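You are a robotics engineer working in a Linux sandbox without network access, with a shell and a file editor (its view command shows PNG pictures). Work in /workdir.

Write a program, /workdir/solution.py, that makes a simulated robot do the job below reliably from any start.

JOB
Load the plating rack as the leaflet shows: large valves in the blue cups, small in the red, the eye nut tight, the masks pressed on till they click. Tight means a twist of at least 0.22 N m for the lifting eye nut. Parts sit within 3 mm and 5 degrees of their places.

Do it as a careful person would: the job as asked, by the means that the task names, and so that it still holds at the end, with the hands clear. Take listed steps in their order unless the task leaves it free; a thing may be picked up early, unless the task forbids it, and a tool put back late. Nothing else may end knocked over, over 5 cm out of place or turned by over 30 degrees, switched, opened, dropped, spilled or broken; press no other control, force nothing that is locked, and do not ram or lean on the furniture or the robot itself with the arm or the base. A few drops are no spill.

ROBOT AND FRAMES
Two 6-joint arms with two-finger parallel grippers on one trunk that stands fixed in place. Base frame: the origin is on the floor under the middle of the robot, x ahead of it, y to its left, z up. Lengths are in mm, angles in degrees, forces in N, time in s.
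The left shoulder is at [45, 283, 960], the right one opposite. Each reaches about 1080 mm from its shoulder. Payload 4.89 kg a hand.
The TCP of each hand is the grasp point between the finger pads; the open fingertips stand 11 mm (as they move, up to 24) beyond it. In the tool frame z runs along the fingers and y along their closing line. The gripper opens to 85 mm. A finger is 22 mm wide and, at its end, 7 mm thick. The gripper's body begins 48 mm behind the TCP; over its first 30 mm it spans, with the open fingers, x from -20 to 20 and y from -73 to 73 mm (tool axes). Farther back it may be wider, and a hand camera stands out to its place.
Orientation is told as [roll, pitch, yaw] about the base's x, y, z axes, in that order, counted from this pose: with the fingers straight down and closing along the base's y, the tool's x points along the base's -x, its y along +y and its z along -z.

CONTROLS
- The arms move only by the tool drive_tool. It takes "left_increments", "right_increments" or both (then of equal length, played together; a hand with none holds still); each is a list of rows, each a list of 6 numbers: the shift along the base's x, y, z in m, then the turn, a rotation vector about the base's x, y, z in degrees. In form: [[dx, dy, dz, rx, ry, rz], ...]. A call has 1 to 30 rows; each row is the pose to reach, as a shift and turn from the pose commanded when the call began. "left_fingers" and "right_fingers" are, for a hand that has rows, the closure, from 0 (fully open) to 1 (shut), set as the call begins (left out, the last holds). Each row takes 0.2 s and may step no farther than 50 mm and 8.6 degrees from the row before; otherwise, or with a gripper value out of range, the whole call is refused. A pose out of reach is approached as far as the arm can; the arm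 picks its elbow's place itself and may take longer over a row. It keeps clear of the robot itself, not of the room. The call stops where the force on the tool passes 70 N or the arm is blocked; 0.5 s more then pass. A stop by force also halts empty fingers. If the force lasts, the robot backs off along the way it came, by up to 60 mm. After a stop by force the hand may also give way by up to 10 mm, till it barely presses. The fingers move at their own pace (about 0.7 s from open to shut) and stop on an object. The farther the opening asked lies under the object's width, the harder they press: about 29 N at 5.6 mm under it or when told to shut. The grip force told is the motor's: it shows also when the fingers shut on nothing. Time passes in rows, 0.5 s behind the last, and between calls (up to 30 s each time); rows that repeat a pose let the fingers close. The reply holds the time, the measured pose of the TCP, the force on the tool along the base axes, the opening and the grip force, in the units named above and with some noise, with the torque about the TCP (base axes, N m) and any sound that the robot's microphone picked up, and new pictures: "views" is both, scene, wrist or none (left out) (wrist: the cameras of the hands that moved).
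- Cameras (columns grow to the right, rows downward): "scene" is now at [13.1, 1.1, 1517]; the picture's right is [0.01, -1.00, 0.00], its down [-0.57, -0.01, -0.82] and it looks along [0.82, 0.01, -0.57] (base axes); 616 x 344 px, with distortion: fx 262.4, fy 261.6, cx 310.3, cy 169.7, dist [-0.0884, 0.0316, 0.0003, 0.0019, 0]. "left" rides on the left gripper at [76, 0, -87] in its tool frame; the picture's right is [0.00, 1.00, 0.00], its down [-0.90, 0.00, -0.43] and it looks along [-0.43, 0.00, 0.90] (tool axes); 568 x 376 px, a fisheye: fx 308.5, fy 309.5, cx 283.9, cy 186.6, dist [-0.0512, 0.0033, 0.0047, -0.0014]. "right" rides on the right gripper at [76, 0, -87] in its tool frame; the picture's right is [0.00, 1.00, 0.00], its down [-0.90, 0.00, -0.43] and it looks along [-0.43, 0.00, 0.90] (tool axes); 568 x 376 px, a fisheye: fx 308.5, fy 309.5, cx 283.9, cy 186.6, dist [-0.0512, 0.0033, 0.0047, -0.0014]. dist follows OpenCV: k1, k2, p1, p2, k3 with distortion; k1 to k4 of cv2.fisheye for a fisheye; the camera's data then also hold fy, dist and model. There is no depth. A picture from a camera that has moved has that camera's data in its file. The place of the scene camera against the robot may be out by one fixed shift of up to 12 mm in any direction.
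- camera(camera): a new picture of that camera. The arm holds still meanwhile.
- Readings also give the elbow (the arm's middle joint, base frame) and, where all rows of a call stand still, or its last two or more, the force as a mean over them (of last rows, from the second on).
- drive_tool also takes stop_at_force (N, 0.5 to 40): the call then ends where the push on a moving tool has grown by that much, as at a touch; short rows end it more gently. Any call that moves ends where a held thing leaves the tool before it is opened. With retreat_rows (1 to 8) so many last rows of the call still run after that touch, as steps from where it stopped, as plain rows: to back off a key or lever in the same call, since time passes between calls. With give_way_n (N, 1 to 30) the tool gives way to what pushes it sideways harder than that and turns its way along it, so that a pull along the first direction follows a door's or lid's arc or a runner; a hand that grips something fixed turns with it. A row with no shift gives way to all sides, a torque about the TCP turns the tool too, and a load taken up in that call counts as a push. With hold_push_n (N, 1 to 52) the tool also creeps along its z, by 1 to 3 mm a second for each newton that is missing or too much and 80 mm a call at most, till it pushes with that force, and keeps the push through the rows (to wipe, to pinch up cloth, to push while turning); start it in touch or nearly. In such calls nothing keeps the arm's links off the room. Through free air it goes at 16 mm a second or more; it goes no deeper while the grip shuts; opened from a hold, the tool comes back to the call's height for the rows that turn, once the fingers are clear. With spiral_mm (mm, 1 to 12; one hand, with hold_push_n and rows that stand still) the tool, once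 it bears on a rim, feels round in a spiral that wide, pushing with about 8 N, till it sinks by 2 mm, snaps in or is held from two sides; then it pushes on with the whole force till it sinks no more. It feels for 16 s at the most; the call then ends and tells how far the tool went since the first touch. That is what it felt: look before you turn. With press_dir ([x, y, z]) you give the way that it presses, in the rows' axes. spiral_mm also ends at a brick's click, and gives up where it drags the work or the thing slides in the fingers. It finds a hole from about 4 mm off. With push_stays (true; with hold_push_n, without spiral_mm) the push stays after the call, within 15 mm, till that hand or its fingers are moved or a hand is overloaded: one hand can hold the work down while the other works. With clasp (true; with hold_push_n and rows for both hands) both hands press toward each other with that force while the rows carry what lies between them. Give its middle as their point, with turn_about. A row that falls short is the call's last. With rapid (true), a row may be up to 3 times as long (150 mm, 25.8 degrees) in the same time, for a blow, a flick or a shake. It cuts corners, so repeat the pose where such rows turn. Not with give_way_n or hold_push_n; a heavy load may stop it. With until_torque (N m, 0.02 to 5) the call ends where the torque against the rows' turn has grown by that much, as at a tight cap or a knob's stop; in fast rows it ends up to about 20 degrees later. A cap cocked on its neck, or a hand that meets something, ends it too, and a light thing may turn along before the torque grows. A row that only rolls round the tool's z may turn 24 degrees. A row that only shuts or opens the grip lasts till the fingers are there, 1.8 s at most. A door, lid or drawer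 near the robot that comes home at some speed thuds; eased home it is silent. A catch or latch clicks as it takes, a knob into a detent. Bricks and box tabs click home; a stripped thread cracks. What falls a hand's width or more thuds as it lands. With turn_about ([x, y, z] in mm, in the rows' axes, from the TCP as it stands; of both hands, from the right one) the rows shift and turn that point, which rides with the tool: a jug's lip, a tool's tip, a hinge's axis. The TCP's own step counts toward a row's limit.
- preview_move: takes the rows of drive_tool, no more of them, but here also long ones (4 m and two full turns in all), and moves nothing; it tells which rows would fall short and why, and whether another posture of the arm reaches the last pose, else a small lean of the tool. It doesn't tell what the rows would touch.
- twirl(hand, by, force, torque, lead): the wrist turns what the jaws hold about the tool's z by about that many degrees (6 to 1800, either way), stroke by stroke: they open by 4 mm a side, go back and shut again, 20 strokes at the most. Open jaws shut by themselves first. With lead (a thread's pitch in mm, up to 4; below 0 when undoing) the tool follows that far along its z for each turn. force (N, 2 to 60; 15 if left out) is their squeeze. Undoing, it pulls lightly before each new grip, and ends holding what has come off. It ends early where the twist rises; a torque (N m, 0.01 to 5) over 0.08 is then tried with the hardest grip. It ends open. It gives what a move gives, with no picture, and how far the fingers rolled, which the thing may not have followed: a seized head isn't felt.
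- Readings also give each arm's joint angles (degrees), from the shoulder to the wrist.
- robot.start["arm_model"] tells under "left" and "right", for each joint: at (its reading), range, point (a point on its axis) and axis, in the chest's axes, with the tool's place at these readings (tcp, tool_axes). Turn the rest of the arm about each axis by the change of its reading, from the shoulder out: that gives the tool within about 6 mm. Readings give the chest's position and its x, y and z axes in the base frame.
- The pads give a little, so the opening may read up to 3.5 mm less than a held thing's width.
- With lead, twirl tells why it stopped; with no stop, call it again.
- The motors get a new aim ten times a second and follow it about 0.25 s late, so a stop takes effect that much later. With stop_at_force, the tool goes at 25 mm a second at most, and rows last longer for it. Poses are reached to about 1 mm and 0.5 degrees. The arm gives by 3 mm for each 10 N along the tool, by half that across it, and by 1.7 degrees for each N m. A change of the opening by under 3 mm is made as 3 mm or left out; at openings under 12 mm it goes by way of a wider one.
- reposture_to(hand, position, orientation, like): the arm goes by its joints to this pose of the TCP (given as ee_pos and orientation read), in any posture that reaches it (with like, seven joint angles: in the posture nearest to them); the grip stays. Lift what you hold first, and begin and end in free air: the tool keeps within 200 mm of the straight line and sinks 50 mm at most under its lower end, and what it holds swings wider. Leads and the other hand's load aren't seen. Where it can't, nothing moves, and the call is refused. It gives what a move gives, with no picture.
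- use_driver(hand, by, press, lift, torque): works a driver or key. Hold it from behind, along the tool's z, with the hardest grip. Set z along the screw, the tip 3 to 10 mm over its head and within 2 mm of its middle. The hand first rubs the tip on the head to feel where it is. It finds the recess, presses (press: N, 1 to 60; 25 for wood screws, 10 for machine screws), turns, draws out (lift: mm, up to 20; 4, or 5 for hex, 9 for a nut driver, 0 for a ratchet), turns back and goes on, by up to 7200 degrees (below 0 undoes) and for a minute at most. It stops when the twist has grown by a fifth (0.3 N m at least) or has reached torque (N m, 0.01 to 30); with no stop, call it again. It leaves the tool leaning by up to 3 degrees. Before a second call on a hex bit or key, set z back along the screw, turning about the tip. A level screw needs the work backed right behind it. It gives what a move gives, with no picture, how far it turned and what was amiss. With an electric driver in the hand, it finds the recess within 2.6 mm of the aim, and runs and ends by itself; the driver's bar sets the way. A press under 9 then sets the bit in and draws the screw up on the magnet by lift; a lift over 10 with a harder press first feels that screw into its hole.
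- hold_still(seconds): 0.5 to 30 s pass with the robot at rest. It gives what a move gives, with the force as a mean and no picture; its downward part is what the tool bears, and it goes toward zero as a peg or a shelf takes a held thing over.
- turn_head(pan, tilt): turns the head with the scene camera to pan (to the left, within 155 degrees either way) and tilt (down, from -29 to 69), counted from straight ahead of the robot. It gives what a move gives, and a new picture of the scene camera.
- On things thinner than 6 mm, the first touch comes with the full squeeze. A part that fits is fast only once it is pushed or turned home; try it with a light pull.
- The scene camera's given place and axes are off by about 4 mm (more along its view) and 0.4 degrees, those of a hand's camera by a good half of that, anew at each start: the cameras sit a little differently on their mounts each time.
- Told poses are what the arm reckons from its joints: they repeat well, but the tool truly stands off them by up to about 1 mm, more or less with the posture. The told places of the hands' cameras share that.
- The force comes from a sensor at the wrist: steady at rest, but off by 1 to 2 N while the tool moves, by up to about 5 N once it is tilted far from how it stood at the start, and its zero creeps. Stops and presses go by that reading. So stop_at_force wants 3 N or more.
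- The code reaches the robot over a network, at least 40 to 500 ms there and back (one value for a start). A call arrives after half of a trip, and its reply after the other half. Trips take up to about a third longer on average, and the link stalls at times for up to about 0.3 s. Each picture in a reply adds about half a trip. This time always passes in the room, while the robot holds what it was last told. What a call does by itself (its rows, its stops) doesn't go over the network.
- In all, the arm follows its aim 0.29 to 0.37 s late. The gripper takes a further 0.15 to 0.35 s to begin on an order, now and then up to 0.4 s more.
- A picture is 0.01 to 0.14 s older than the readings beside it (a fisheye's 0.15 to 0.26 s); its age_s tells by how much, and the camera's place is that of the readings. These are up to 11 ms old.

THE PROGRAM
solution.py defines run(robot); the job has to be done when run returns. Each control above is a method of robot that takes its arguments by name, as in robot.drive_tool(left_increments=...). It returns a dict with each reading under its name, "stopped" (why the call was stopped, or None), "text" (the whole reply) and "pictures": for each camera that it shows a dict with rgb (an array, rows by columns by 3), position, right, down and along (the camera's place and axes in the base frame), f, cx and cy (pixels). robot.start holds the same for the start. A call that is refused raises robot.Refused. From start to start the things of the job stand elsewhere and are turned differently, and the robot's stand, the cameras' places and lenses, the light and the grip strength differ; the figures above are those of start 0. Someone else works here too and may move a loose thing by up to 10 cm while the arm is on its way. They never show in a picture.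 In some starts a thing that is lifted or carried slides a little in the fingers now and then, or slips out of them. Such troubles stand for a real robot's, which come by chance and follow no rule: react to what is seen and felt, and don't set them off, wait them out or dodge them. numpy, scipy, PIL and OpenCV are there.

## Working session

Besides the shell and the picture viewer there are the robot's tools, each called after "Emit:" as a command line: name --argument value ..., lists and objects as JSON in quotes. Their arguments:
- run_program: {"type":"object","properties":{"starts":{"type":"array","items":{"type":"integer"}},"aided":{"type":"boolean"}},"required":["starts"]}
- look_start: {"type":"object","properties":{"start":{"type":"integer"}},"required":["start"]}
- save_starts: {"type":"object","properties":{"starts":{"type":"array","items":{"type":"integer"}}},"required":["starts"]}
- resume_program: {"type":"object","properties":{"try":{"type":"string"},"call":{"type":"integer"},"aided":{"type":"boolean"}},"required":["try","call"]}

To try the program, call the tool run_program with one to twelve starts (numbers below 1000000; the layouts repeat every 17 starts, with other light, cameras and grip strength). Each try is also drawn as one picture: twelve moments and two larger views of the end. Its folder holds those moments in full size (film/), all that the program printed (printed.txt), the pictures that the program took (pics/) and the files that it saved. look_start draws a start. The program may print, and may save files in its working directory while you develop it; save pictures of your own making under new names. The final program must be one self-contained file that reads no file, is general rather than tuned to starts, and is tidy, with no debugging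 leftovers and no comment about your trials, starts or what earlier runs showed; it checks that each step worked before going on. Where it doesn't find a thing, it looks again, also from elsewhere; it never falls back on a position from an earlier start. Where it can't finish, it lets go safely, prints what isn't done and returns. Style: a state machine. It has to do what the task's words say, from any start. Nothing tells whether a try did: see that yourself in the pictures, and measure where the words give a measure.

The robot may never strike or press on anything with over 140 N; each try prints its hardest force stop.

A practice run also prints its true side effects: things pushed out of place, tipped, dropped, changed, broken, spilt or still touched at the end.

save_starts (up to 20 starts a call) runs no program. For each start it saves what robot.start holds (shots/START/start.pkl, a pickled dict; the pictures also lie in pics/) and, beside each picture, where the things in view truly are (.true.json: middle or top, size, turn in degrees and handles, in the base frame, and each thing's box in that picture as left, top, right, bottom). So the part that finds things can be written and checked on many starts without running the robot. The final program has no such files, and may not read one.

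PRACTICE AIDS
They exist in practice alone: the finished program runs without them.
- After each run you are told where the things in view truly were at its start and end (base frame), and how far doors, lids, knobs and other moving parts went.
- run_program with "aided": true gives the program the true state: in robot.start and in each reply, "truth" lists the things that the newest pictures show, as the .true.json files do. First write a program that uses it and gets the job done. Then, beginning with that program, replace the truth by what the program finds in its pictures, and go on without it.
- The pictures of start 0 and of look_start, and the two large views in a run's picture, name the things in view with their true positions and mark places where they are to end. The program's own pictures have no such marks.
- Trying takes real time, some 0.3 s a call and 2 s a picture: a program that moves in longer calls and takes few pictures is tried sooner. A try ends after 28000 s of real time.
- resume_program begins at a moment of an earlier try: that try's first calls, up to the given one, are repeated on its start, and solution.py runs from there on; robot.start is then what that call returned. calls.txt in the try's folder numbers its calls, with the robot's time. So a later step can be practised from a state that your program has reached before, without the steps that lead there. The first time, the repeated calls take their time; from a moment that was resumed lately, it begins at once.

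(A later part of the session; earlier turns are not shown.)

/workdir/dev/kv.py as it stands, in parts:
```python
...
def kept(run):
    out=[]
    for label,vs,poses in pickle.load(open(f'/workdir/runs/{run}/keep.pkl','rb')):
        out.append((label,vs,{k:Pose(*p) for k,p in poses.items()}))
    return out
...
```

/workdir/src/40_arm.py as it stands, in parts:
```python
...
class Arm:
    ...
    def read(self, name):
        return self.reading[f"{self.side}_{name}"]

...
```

```bash
cd /workdir && cat dev/build.py dev/harness.py && cat dev/x_drop1.py && cat dev/t11.py && cat dev/lg.sh dev/kv.py dev/sv.py && ls runs dev && nproc && free -g
```

```text
"""build.py final | build.py dev [stop=STATE] [resume=state.pkl] [calls=N] [wall=S] [extra=file]"""
import sys, glob, base64, pickle
opt = dict(a.split('=') for a in sys.argv[2:])
src = ''
for f in sorted(glob.glob('/workdir/src/*.py')):
    t = open(f).read().strip('\n')
    src += t + ('\n\n' if f.endswith('00_head.py') else '\n\n\n')
src = src.rstrip('\n') + '\n'
if sys.argv[1] == 'final':
    src = ''.join(l for l in src.splitlines(True) if not l.rstrip().endswith('#dbg'))
else:
    res = base64.b64encode(open(opt['resume'], 'rb').read()).decode() if 'resume' in opt else ''
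    model = pickle.load(open('/workdir/shots/3/start.pkl', 'rb'))['arm_model']
    src += f"\nCALLS={opt.get('calls', 1500)}; WALL={opt.get('wall', 3000)}; STOP_AT={opt.get('stop', '')!r}; RESUME={res!r}\nARM_MODEL={model!r}\n"
    src += open('/workdir/dev/harness.py').read()
    if 'extra' in opt: src += open(opt['extra']).read()
compile(src, 'solution.py', 'exec')
open('/workdir/solution.py', 'w').write(src)
print(len(src.splitlines()), 'lines')

# ======================= dev harness
import time as _time, pickle as _pickle, base64 as _b64, traceback as _tb
np.set_printoptions(precision=2, suppress=True, linewidth=200)
class Budget(BaseException): pass
_T = {'n': 0, 'keep': [], 'truth': None}
def dbg(*a):
    print(f"   [{_T['n']}]", *[(f"<{x.p} y{x.yaw:.1f} l{x.lean:.1f}>" if isinstance(x, Pose) else round(float(x), 2) if isinstance(x, (float, np.floating)) else x) for x in a], file=open('log.txt', 'a'))
def keep(label, views, **poses):
    _T['keep'].append((label, [(v.call, v.side, v.mount) for v in views], {k: (p.p, p.R) for k, p in poses.items()}))
    _pickle.dump(_T['keep'], open('keep.pkl', 'wb'))
def tru(name, p):
    t = [t for t in _T['truth'] or [] if name in t['name']]
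    if not t: return None
    t = min(t, key=lambda t: flat_distance(t['centre'], p))
    return f"TRUE {t['centre']} z{t['foot_top_z']} y{t['yaw']} t{t['tilt']}"
class Tap:
    def __init__(s, robot):
        s.r = robot; s.start = robot.start; s.Refused = robot.Refused; s.end = _time.time() + WALL
    def __getattr__(s, name):
        def call(**kw):
            _T['n'] += 1
            if _T['n'] > CALLS or _time.time() > s.end: raise Budget()
            r = getattr(s.r, name)(**kw)
            if r.get('truth'): _T['truth'] = r['truth']
            h = 'left' if 'left_increments' in kw or kw.get('hand') == 'left' else 'right'
            if name == 'camera':
                p = dict(r['pictures'][kw['camera']]); p['rgb'] = cv2.imencode('.png', p['rgb'])[1]
                _pickle.dump({'pic': p, 'truth': r.get('truth'), 'read': {'gap': r[kw['camera'] + '_finger_gap']} if kw['camera'] + '_finger_gap' in r else {}}, open(f"v{_T['n']:04d}.pkl", 'wb'))
            else:
                o = {k: v for k, v in kw.items() if 'incr' not in k}
                n = len(kw.get(h + '_increments', []))
                known = ('clock', 'left', 'right', 'chest', 'head', 'stopped', 'truth')
                extra = [x for x in r['text'].split('\n') if not x.startswith(known)]
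                print(_T['n'], h[0], f"t{r['clock']} n{n}", ' '.join(f"{k.replace(h+'_','')[:7]}={round(v,2) if isinstance(v,float) else v}" for k, v in o.items()), r[h + '_ee_pos'], r[h + '_orientation'], 'F', r[h + '_force'], 'Tz', r[h + '_ft_torque'][2], 'g', r[h + '_finger_gap'], r[h + '_grip_force'], (r['stopped'] or '')[:70], *[e[:200] for e in extra], file=open('log.txt', 'a'))
            return r
        return call
_look = Arm.look
def _look2(self):
    v = _look(self); v.call = _T['n']; v.side = self.side; v.mount = self.mount.copy(); return v
Arm.look = _look2
def _pack(x):
    if isinstance(x, Pose): return ('P', x.p, x.R)
    if isinstance(x, Kind): return ('K', x.name)
    if isinstance(x, Part): return ('T', _pack(x.kind), _pack(x.pose), x.score)
    if isinstance(x, Seat): return ('E', SEATS.index(x))
    if isinstance(x, State): return ('S', x.name)
    if isinstance(x, dict): return ('D', [(_pack(k), _pack(v)) for k, v in x.items()])
    if isinstance(x, (list, tuple, set)): return ('L', type(x).__name__, [_pack(v) for v in x])
    return ('V', x)
def _unpack(x):
    if x[0] == 'P': return Pose(x[1], x[2])
    if x[0] == 'K': return [k for k in (FOOT, *PARTS) if k.name == x[1]][0]
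    if x[0] == 'T': return Part(_unpack(x[1]), _unpack(x[2]), x[3])
    if x[0] == 'E': return SEATS[x[1]]
    if x[0] == 'S': return State.__members__.get(x[1], State.PICK)
    if x[0] == 'D': return {_unpack(k): _unpack(v) for k, v in x[1]}
    if x[0] == 'L': return {'list': list, 'tuple': tuple, 'set': set}[x[1]](_unpack(v) for v in x[2])
    return x[1]
def snapshot(job):
    d = {k: _pack(v) for k, v in vars(job).items() if k not in ('robot', 'arms', 'arm')}
    a = [(_pack(arm.aim), arm.mount, arm.bench, _pack(arm.kind), _pack(arm.held), arm.clicked, arm is job.arm) for arm in job.arms]
    _pickle.dump((_T['n'], d, a), open(f"state_{_T['n']:04d}.pkl", 'wb'))
    dbg('STATE', job.state.name, len(job.seated), f"wall {_time.time()-_T['t0']:.0f}")
    if STOP_AT in (job.state.name, str(len(job.seated))): raise Budget()
def patch(job): pass
def run(robot):
    _T['t0'] = _time.time()
    try:
        if RESUME:
            n, d, a = _pickle.loads(_b64.b64decode(RESUME)); _T['n'] = n
            robot.start.setdefault('arm_model', ARM_MODEL)
        job = Job(Tap(robot))
        if RESUME:
            for k, v in d.items(): setattr(job, k, _unpack(v))
            if isinstance(job.loose, dict): job.loose = [Part(k, p) for k, ps in job.loose.items() for p in ps if in_reach(p.p)]
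            for arm, (aim, mount, bench, *more) in zip(job.arms, a):
                arm.aim = _unpack(aim); arm.mount = mount; arm.bench = bench
                if more:
                    arm.kind, arm.held, arm.clicked = _unpack(more[0]), _unpack(more[1]), more[2]
                    if more[3]: job.arm = arm
        patch(job)
        job.run()
    except Budget: print('BUDGET/STOP')
    except Exception: print(_tb.format_exc()[-900:])
    print('calls', _T['n'], 'wall', round(_time.time() - _T['t0']))
def patch(job):
    def drop(kind, rng):
        try:
            part = job.seek(kind); arm = job.arm
            job.grasp(arm, NUT_BY_RIM if kind is NUT and job.grasp_attitude(arm, kind, part.pose) is None else kind, part.pose)
            level = arm.aim.p[2] - 16 - part.pose.p[2] + arm.bench + (166 if kind is MASK else 131)
            up = Pose(at_height(arm.aim.p, level), arm.aim.R)
            way = unit(at_height(job.foot.p - up.p, 0))
            if not arm.reaches(up): up = Pose(up.p + 50 * way, up.R)
            w = arm.kind.grip_width
            if rng.random() < 0.4:
                arm.move(up.raised(-rng.uniform(25, 50)), speed=BRISK); arm.kind = None
                arm.move(up, speed=BRISK, gap=w + 6); how = 'lift'
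            else:
                s = rng.uniform(0, 110)
                arm.move(up, Pose(up.p + s * way, up.R), speed=BRISK); arm.kind = None
                arm.move(Pose(up.p + (s + 60) * way, up.R), speed=BRISK, gap=w + 6); how = f'carry {s:.0f}'
            job.travel(arm, Pose([830, arm.outward * 260, arm.bench + 235], attitude(0, 15)))
            v = arm.look()
            dbg('DROP', kind.name, how, part.pose, [(t['name'][-10:], t['centre'], t['tilt']) for t in _T['truth'] if t['tilt'] > 3])
        except Trouble as t:
            dbg('TROUBLE', t); job.free_hand(job.arm)
    def shoot(arm):
        for station in STATIONS[:2]:
            keep('fallen survey', job.station_views(arm, station))
        seen = {tuple(t['centre']): t for t in _T['truth'] if t['tilt'] > 10 and t['centre'][1] * arm.outward > 0 and t['centre'][2] > 700}
        for c in list(seen)[:5]:
            c = np.array(c, float); views = []
            radial = bearing(c - arm.shoulder)
            for side in (-1, 1):
                for tilt in range(0, 56, 5):
                    R = attitude(radial, tilt)
                    goal = Pose(at_height(c, arm.bench + (150 if arm.outward > 0 else 95)) + side * 40 * R[:, 1] - 70 * math.tan(math.radians(tilt)) * heading(radial), R)
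                    if arm.reaches(Pose(at_height(goal.p, 945), R)): break
                if flat_distance(goal.p, job.foot.p) < 170: goal = Pose(at_height(goal.p, arm.bench + 175), R)
                job.travel(arm, goal); views.append(arm.look())
            keep('fallen close', views, at=Pose(c))
    def exp():
        rng = np.random.default_rng(int(job.foot.yaw * 100) % 1000)
        for kind in (SLEEVE, NUT, MASK, MASK, MASK, MASK, SPIDER): drop(kind, rng)
        shoot(job.arms[0])
        for kind in (LARGE_VALVE, SMALL_VALVE, LARGE_VALVE, SMALL_VALVE): drop(kind, rng)
        shoot(job.arms[1])
        for kind in (LARGE_VALVE, SMALL_VALVE, LARGE_VALVE, SMALL_VALVE): drop(kind, rng)
        shoot(job.arms[1])
        raise Budget()
    Job.pick = lambda self: exp()
import sys,time; A=sys.argv[1:]; sys.argv=sys.argv[:1]
exec(open('/workdir/dev/kv.py').read())
def lying(mid,b,slope,L):
    R=turn(b*UP)@turn([0,90-slope,0]); return Pose(mid-L/2*R[:,2],R)
def vp(R): return [(R,0),(R,1.5),(R-3,4.3),(7.5,9),(4.5,15),(3.3,23),(3.3,104)]
MP=[(6.45,0),(6.45,18),(5.6,21),(3.8,23)]
SP=[(11,0),(11,58)]
ims=[]
for run,n,prof,col,slope in (('018_start9',321,vp(18),None,-8),('018_start14',351,vp(14),None,-6),('018_start14',343,vp(18),None,-17),('018_start9',156,SP,None,0),('018_start9',164,MP,YELLOW,0),('018_start14',164,MP,YELLOW,0),('018_start14',172,MP,YELLOW,0)):
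    label,vs,P=[k for k in kept(run) if k[1][0][0]==n][0]; views=views_of(run,vs); L=prof[-1][1]
    o=lambda eye:lathe(eye,prof,col); t0=time.time()
    res=[fit(views,o,lying(P['at'].p+(0 if L<100 else 1)*np.array([*(7*heading(b)[:2]),0])*0,b,slope,L),[9,9,4,15,15,20],(7,4,3,2),L/2) for b in range(0,360,10)]
    res.sort(key=lambda r:-r[1]); p=res[0][0]
    print(run,n,P['at'].p,p.place(L/2*UP),f'lean {p.lean:.1f}',[(round(s,2),round(bearing(q.R[:,2]))) for q,s in res[:6]],f'{(time.time()-t0)/36*1000:.0f}ms')
    ims+=[draw(v,[(o,p)],None,3.2 if L>50 else 6,8) for v in views]
sheet(ims)
#!/bin/bash
# lg.sh run from to [all]
awk -v a=$2 -v b=$3 '{n=$1; gsub(/[\[\]]/,"",n); if (n+0>=a && n+0<=b) print}' /workdir/runs/$1/log.txt | { if [ -z "$4" ]; then grep -v "^[0-9]* [lr] t[0-9.]* n[0-9]* \( \|fingers=0.[0-9]* \)\[.* g [0-9.]* [0-9.]* $"; else cat; fi; } | sed 's/stopped in row \([0-9]*\) ([a-z]* hand): the force on the tool changed by as.*/TOUCH\1/; s/  */ /g; s/\[ /[/g; s/ \]/]/g' | cut -c1-${W:-210}
exec(open('/workdir/dev/lib.py').read())
KINDS={k.name:k for k in (FOOT,SLEEVE,LARGE_VALVE,SMALL_VALVE,SPIDER,NUT,MASK)}
def kept(run):
    out=[]
    for label,vs,poses in pickle.load(open(f'/workdir/runs/{run}/keep.pkl','rb')):
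        out.append((label,vs,{k:Pose(*p) for k,p in poses.items()}))
    return out
import re,functools
@functools.lru_cache(None)
def gaps(run):
    return [(int(m[1]),float(m[2])) for m in (re.match(r'(\d+) [lr] t.* g ([-\d.]+) ',l) for l in open(f'/workdir/runs/{run}/log.txt')) if m]
def gap_at(run,n):
    return ([85]+[g for k,g in gaps(run) if k<n])[-1]
def views_of(run,vs,off=0):
    o=[]
    for n,side,m in vs:
        v=lv(f'/workdir/runs/{run}/v{n:04d}.pkl',m,gap_at(run,n)); v.call=n; o.append(v)
    return o
def show(run,pick,sc=3,full=False,foot=True):
    ims=[]
    for label,vs,P in kept(run):
        if not pick(label,vs[-1][0]): continue
        for v in views_of(run,vs):
            items=[]
            k=KINDS.get(label.split(' ',1)[-1])
            if k and 'part' in P: items.append((k.outline,P['part']))
            if foot and 'foot' in P: items.append((foot_outline,P['foot']))
            im=draw(v,items,(0,0,568,376) if full or not items else None,sc)
            cv2.putText(im,f'{v.call} {label}',(3,14),0,0.5,(0,255,255),1); ims.append(im)
    sheet(ims)
if __name__=='__main__' and len(sys.argv)>2:
    sel=sys.argv[2].split(',')
    show(sys.argv[1],lambda l,n:any(s==str(n) or (not s.isdigit() and s in l) for s in sel),float(sys.argv[3]) if len(sys.argv)>3 else 2,'full' in sys.argv,'nofoot' not in sys.argv)
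import sys; A=sys.argv[1:]; sys.argv=sys.argv[:1]
exec(open('/workdir/dev/kv.py').read())
ims=[]
for a in A[1:]:
    run,ns=a.split(':')
    for n in ns.split(','):
        v=lv(f'/workdir/runs/{run}/v{int(n):04d}.pkl'); im=cv2.resize(v.rgb.astype(np.uint8)[::-1,::-1,::-1],None,fx=float(A[0]),fy=float(A[0]),interpolation=cv2.INTER_CUBIC)
        cv2.putText(im,f'{run} {n}',(3,14),0,0.5,(0,255,255),1); ims.append(im)
sheet(ims)
dev:
base.py
build.py
cal1.py
cal2.py
cal3.py
cal4.py
calib.py
crops.py
geo.py
harness.py
k.py
kv.py
lg.sh
lib.py
m1.py
m12.pk
show.py
src_old1
src_old2
sv.py
t1.py
t10.py
t11.py
t2.py
t3.py
t4.py
t5.py
t6.py
t7.py
t8.py
t9.py
x1.py
x_drop1.py

runs:
002_start1
003_start0
004_start0
005_start1
005_start12
005_start2
005_start3
005_start5
005_start8
006_start12
007_start12
008_start12
008_start3
009_start12
009_start3
010_start12
011_start12
012_start12
013_start12
014_start3
014_start4
014_start6
014_start7
015_start10
015_start9
016_start11
016_start13
016_start14
016_start15
016_start16
016_start18
017_start14
017_start9
018_start14
018_start9
2
               total        used        free      shared  buff/cache   available
Mem:               3           0           3           0           0           3
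Swap:              0           0           0
```

View /workdir/start0/pics/000_scene.png

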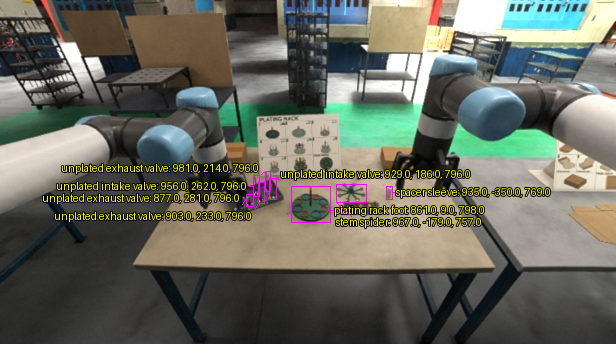

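```bash
cd /workdir && cat dev/lib.py dev/t10.py && python - <<'E'
import sys; sys.argv=['x']
exec(open('/workdir/dev/kv.py').read())
for run in ('018_start9','018_start14'):
    for l,vs,P in kept(run):
        if 'fallen' in l: print(run,l,[(n,s) for n,s,m in vs],P['at'].p if 'at' in P else '')
E
grep DROP runs/018_start9/log.txt | cut -c1-400; grep DROP runs/018_start14/log.txt | cut -c1-400
```

```text
import glob,pickle,json,sys
def dbg(*a): print(*[f'<{x.p} y{x.yaw:.1f} l{x.lean:.1f}>' if type(x).__name__=='Pose' else x for x in a])
for _f in sorted(glob.glob('/workdir/src/[0-3]*.py')): exec(compile(open(_f).read(),_f,'exec'))
np.set_printoptions(precision=2,suppress=True,linewidth=200)
CAM_IN_TOOL=Pose([76,0,-87],np.array([[0,1,0],[-0.9035,0,-0.4286],[-0.4286,0,0.9035]]).T)
def lv(f,mount=np.zeros(6),gap=85):
    if f.endswith('.pkl'):
        d=pickle.load(open(f,'rb'))
        if d['pic']['rgb'].ndim<3: d['pic']['rgb']=cv2.imdecode(d['pic']['rgb'],1)
        v=View(d['pic'],mount,None,d['read'].get('gap',gap)); v.truth=d.get('truth'); v.read=d['read']
    else:
        p=json.load(open(f[:-4]+'.json')); p['rgb']=cv2.imread(f)[:,:,::-1]; v=View(p,mount,None,gap)
    v.tool=v.told@CAM_IN_TOOL.inverse(); v.name=f
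    if f.endswith('.pkl') and 'tool' in d['read']: v.tool=Pose(*d['read']['tool'])
    return v
def draw(v,items,crop=None,sc=4,pad=15):
    """items: list of (outline,pose)"""
    pts=[];ms=[]
    for o,p in items:
        m=Match(v,o,p,2); ms.append((m,v.project(p.place(m.points)),m.misfit(p)))
    allp=np.concatenate([m[1] for m in ms]) if ms else np.zeros((0,2))
    H,W=v.rgb.shape[:2]
    if crop is None and len(allp):
        x0,y0=np.maximum(allp.min(0)-pad,0).astype(int); x1,y1=np.minimum(allp.max(0)+pad,[W,H]).astype(int)
    else: x0,y0,x1,y1=crop or (0,0,W,H)
    im=cv2.resize(np.clip(v.rgb[y0:y1,x0:x1],0,255).astype(np.uint8),None,fx=sc,fy=sc,interpolation=cv2.INTER_CUBIC)[:,:,::-1].copy()
    for m,px,r in ms:
        for q,w,e in zip(px,m.weight,r):
            c=(0,255,0) if w>.5 and abs(e)<.7 else (255,0,255)
            cv2.circle(im,tuple(int(round(a*16)) for a in (q-[x0,y0]+.5)*sc-.5),16,c,-1,cv2.LINE_AA,4)
    return im[::-1,::-1].copy()
def sheet(ims,out='/workdir/pics/a.png',width=1800):
    rows=[[]];w=0
    for i in ims:
        if w+i.shape[1]>width and rows[-1]: rows.append([]);w=0
        rows[-1].append(i);w+=i.shape[1]
    R=[]
    for r in rows:
        H=max(i.shape[0] for i in r); x=np.hstack([cv2.copyMakeBorder(i,0,H-i.shape[0],0,2,0) for i in r]); R.append(x)
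    W=max(x.shape[1] for x in R)
    cv2.imwrite(out,np.vstack([cv2.copyMakeBorder(x,0,2,0,W-x.shape[1],0) for x in R]))
import sys,time; A=sys.argv[1:]; sys.argv=sys.argv[:1]
exec(open('/workdir/dev/kv.py').read())
for run in A:
    seen=set()
    for label,vs,P in kept(run):
        if label!='survey' or vs[0][1] in seen: continue
        seen.add(vs[0][1])
        views=views_of(run,vs); T=[t for v in views for t in v.truth or []]
        t0=time.time(); F=find(PARTS,views,740); print(run,vs[0][:2],f'{time.time()-t0:.1f}s')
        for q in F:
            t=min(T,key=lambda t:flat_distance(t['centre'],q.pose.p)) if T else None
            print('  ',q.kind.name,q.pose.p,f'{q.score:.2f}',(t['name'],t['size'][0],np.round(q.pose.p[:2]-t['centre'][:2],1)) if T and flat_distance(t['centre'],q.pose.p)<6 else '??')
018_start9 fallen survey [(147, 'right'), (149, 'right')] 
018_start9 fallen survey [(151, 'right'), (153, 'right')] 
018_start9 fallen close [(156, 'right'), (160, 'right')] [1007. -394.  751.]
018_start9 fallen close [(164, 'right'), (168, 'right')] [ 990. -309.  747.]
018_start9 fallen close [(172, 'right'), (176, 'right')] [ 851. -290.  754.]
018_start9 fallen survey [(236, 'left'), (238, 'left')] 
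018_start9 fallen survey [(240, 'left'), (242, 'left')] 
018_start9 fallen close [(245, 'left'), (249, 'left')] [846. 197. 761.]
018_start9 fallen close [(253, 'left'), (257, 'left')] [848. 171. 761.]
018_start9 fallen survey [(312, 'left'), (314, 'left')] 
018_start9 fallen survey [(316, 'left'), (318, 'left')] 
018_start9 fallen close [(321, 'left'), (325, 'left')] [714. 240. 751.]
018_start9 fallen close [(329, 'left'), (333, 'left')] [846. 197. 761.]
018_start9 fallen close [(337, 'left'), (341, 'left')] [888. 266. 753.]
018_start9 fallen close [(345, 'left'), (349, 'left')] [848. 171. 761.]
018_start14 fallen survey [(147, 'right'), (149, 'right')] 
018_start14 fallen survey [(151, 'right'), (153, 'right')] 
018_start14 fallen close [(156, 'right'), (160, 'right')] [764. -85. 747.]
018_start14 fallen close [(164, 'right'), (168, 'right')] [ 846. -470.  747.]
018_start14 fallen close [(172, 'right'), (176, 'right')] [ 806. -253.  747.]
018_start14 fallen close [(180, 'right'), (184, 'right')] [784. -80. 747.]
018_start14 fallen survey [(244, 'left'), (246, 'left')] 
018_start14 fallen survey [(248, 'left'), (250, 'left')] 
018_start14 fallen close [(253, 'left'), (257, 'left')] [728.  34. 762.]
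018_start14 fallen close [(261, 'left'), (265, 'left')] [822.  87. 760.]
018_start14 fallen close [(269, 'left'), (273, 'left')] [908. 203. 748.]
018_start14 fallen survey [(326, 'left'), (328, 'left')] 
018_start14 fallen survey [(330, 'left'), (332, 'left')] 
018_start14 fallen close [(335, 'left'), (339, 'left')] [728.  34. 762.]
018_start14 fallen close [(343, 'left'), (347, 'left')] [822.  87. 760.]
018_start14 fallen close [(351, 'left'), (355, 'left')] [908. 203. 748.]
   [64] DROP sleeve lift <[ 871.07 -338.65  741.  ] y0.0 l0.0> [('cer sleeve', [925.0, -293.0, 751.0], 90)]
   [78] DROP eye nut lift <[ 996.41 -346.6   741.  ] y158.1 l0.0> [('cer sleeve', [925.0, -293.0, 751.0], 90)]
   [91] DROP mask carry 96 <[ 838.94 -204.92  749.  ] y0.0 l0.0> [('cer sleeve', [925.0, -293.0, 751.0], 90)]
   [105] DROP mask lift <[ 835.01 -273.78  749.  ] y0.0 l0.0> [('cer sleeve', [925.0, -293.0, 751.0], 90), ('tip mask', [851.0, -290.0, 754.0], 90)]
   [118] DROP mask lift <[ 834.33 -153.97  749.  ] y0.0 l0.0> [('cer sleeve', [925.0, -293.0, 751.0], 90), ('tip mask', [851.0, -290.0, 754.0], 90)]
   [131] DROP mask lift <[ 840.91 -241.4   749.  ] y0.0 l0.0> [('cer sleeve', [984.0, -361.0, 751.0], 90), ('tip mask', [915.0, -229.0, 746.0], 90), ('tip mask', [851.0, -290.0, 754.0], 90)]
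   [145] DROP spider carry 40 <[ 981.58 -191.25  741.  ] y29.5 l0.0> [('cer sleeve', [1007.0, -394.0, 751.0], 90), ('tip mask', [990.0, -309.0, 747.0], 90), ('tip mask', [851.0, -290.0, 754.0], 90)]
   [195] DROP large valve lift <[902.01 293.92 744.7 ] y0.0 l0.0> [('cer sleeve', [1007.0, -394.0, 751.0], 90), ('tip mask', [990.0, -309.0, 747.0], 90), ('tip mask', [851.0, -290.0, 754.0], 90)]
   [208] DROP small valve carry 107 <[850.59 231.67 744.7 ] y0.0 l0.0> [('aust valve', [853.0, 189.0, 762.0], 106), ('cer sleeve', [1007.0, -394.0, 751.0], 90), ('tip mask', [990.0, -309.0, 747.0], 90), ('tip mask', [851.0, -290.0, 754.0], 90)]
   [221] DROP large valve lift <[858.7  178.18 744.7 ] y0.0 l0.0> [('aust valve', [846.0, 197.0, 761.0], 106), ('cer sleeve', [1007.0, -394.0, 751.0], 90), ('tip mask', [990.0, -309.0, 747.0], 90), ('tip mask', [851.0, -290.0, 754.0], 90)]
   [234] DROP small valve carry 107 <[917.8  186.86 744.7 ] y0.0 l0.0> [('aust valve', [846.0, 197.0, 761.0], 106), ('aust valve', [848.0, 171.0, 761.0], 106), ('cer sleeve', [1007.0, -394.0, 751.0], 90), ('tip mask', [990.0, -309.0, 747.0], 90), ('tip mask', [851.0, -290.0, 754.0], 90)]
   [271] DROP large valve lift <[910.37 240.5  744.7 ] y0.0 l0.0> [('aust valve', [846.0, 197.0, 761.0], 106), ('aust valve', [848.0, 171.0, 761.0], 106), ('cer sleeve', [1007.0, -394.0, 751.0], 90), ('tip mask', [990.0, -309.0, 747.0], 90), ('tip mask', [851.0, -290.0, 754.0], 90)]
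   [284] DROP small valve carry 41 <[842.5  284.96 744.7 ] y0.0 l0.0> [('aust valve', [846.0, 197.0, 761.0], 106), ('aust valve', [888.0, 266.0, 753.0], 96), ('aust valve', [848.0, 171.0, 761.0], 106), ('cer sleeve', [1007.0, -394.0, 751.0], 90), ('tip mask', [990.0, -309.0, 747.0], 90), ('tip mask', [851.0, -290.0, 754.0], 90)]
   [297] DROP large valve carry 98 <[834.64 337.79 744.7 ] y0.0 l0.0> [('take valve', [714.0, 240.0, 751.0], 98), ('aust valve', [846.0, 197.0, 761.0], 106), ('aust valve', [888.0, 266.0, 753.0], 96), ('aust valve', [848.0, 171.0, 761.0], 106), ('cer sleeve', [1007.0, -394.0, 751.0], 90), ('tip mask', [990.0, -309.0, 747.0], 90), ('tip mask', [851.0, -290.0, 754.0], 90)]
   [310] DROP small valve carry 45 <[893.79 347.25 744.7 ] y0.0 l0.0> [('take valve', [714.0, 240.0, 751.0], 98), ('aust valve', [846.0, 197.0, 761.0], 106), ('aust valve', [888.0, 266.0, 753.0], 96), ('aust valve', [848.0, 171.0, 761.0], 106), ('cer sleeve', [1007.0, -394.0, 751.0], 90), ('tip mask', [990.0, -309.0, 747.0], 90), ('tip mask', [851.0, -290.0, 754.0], 90)]
   [64] DROP sleeve carry 58 <[ 985.4  -304.23  739.9 ] y0.0 l0.0> [('cer sleeve', [1005.0, -303.0, 751.0], 90)]
   [78] DROP eye nut carry 20 <[1056.35 -330.4   739.9 ] y24.2 l0.0> []
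   [91] DROP mask carry 52 <[ 847.07 -234.1   747.9 ] y0.0 l0.0> [('tip mask', [825.0, -420.0, 747.0], 90)]
   [105] DROP mask carry 83 <[ 866.61 -151.05  747.9 ] y0.0 l0.0> [('tip mask', [846.0, -470.0, 747.0], 90), ('tip mask', [784.0, -80.0, 747.0], 90)]
   [118] DROP mask carry 7 <[ 835.43 -274.57  747.9 ] y0.0 l0.0> [('tip mask', [846.0, -470.0, 747.0], 90), ('tip mask', [784.0, -80.0, 747.0], 90)]
   [131] DROP mask lift <[ 838.01 -144.6   747.9 ] y0.0 l0.0> [('tip mask', [764.0, -85.0, 747.0], 90), ('tip mask', [846.0, -470.0, 747.0], 90), ('tip mask', [784.0, -80.0, 747.0], 90)]
   [145] DROP spider carry 10 <[ 977.1  -186.74  739.9 ] y28.2 l0.0> [('tem spider', [947.0, -162.0, 761.0], 4), ('tip mask', [764.0, -85.0, 747.0], 90), ('tip mask', [846.0, -470.0, 747.0], 90), ('tip mask', [806.0, -253.0, 747.0], 90), ('tip mask', [784.0, -80.0, 747.0], 90)]
   [203] DROP large valve lift <[775.92 177.36 744.6 ] y0.0 l0.0> [('tem spider', [947.0, -162.0, 761.0], 4), ('tip mask', [764.0, -85.0, 747.0], 90), ('tip mask', [846.0, -470.0, 747.0], 90), ('tip mask', [806.0, -253.0, 747.0], 90), ('tip mask', [784.0, -80.0, 747.0], 90)]
   [216] DROP small valve carry 93 <[788.95 229.58 744.6 ] y0.0 l0.0> [('aust valve', [728.0, 34.0, 762.0], 81), ('tem spider', [947.0, -162.0, 761.0], 4), ('tip mask', [764.0, -85.0, 747.0], 90), ('tip mask', [846.0, -470.0, 747.0], 90), ('tip mask', [806.0, -253.0, 747.0], 90), ('tip mask', [784.0, -80.0, 747.0], 90)]
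   [229] DROP large valve carry 94 <[860.31 267.67 744.6 ] y0.0 l0.0> [('aust valve', [728.0, 34.0, 762.0], 81), ('take valve', [861.0, 119.0, 772.0], 79), ('tem spider', [947.0, -162.0, 761.0], 4), ('tip mask', [764.0, -85.0, 747.0], 90), ('tip mask', [846.0, -470.0, 747.0], 90), ('tip mask', [806.0, -253.0, 747.0], 90), ('tip mask', [784.0, -80.0, 747.0], 90)]
   [242] DROP small valve carry 41 <[836.63 164.63 740.6 ] y0.0 l0.0> [('aust valve', [728.0, 34.0, 762.0], 81), ('take valve', [822.0, 87.0, 760.0], 109), ('aust valve', [959.0, 180.0, 749.0], 96), ('tem spider', [947.0, -162.0, 761.0], 4), ('tip mask', [764.0, -85.0, 747.0], 90), ('tip mask', [846.0, -470.0, 747.0], 90), ('tip mask', [806.0, -253.0, 747.0], 90), ('tip mask', [784.0, -80.0, 747.0
   [287] DROP large valve lift <[847.07 215.07 744.6 ] y0.0 l0.0> [('aust valve', [728.0, 34.0, 762.0], 81), ('take valve', [822.0, 87.0, 760.0], 109), ('aust valve', [908.0, 203.0, 748.0], 96), ('tem spider', [947.0, -162.0, 761.0], 4), ('tip mask', [764.0, -85.0, 747.0], 90), ('tip mask', [846.0, -470.0, 747.0], 90), ('tip mask', [806.0, -253.0, 747.0], 90), ('tip mask', [784.0, -80.0, 747.0], 9
   [311] DROP large valve lift <[815.11 334.41 744.6 ] y0.0 l0.0> [('aust valve', [728.0, 34.0, 762.0], 81), ('take valve', [822.0, 87.0, 760.0], 109), ('aust valve', [908.0, 203.0, 748.0], 96), ('tem spider', [947.0, -162.0, 761.0], 4), ('tip mask', [764.0, -85.0, 747.0], 90), ('tip mask', [846.0, -470.0, 747.0], 90), ('tip mask', [806.0, -253.0, 747.0], 90), ('tip mask', [784.0, -80.0, 747.0], 9
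   [324] DROP small valve carry 34 <[873.21 320.03 744.6 ] y0.0 l0.0> [('aust valve', [728.0, 34.0, 762.0], 81), ('take valve', [822.0, 87.0, 760.0], 109), ('aust valve', [908.0, 203.0, 748.0], 96), ('tem spider', [947.0, -162.0, 761.0], 4), ('tip mask', [764.0, -85.0, 747.0], 90), ('tip mask', [846.0, -470.0, 747.0], 90), ('tip mask', [806.0, -253.0, 747.0], 90), ('tip mask', [784.0, -80.0, 747.0
```

```bash
cd /workdir && python dev/sv.py 1.05 018_start9:147,149,312,314 018_start14:147,149,326,328 016_start13:284 && cp pics/a.png pics/b.png && python dev/sv.py 1.05 018_start9:321,325,329,333,337,341 018_start14:335,343,351
```

```text
(no output)
```

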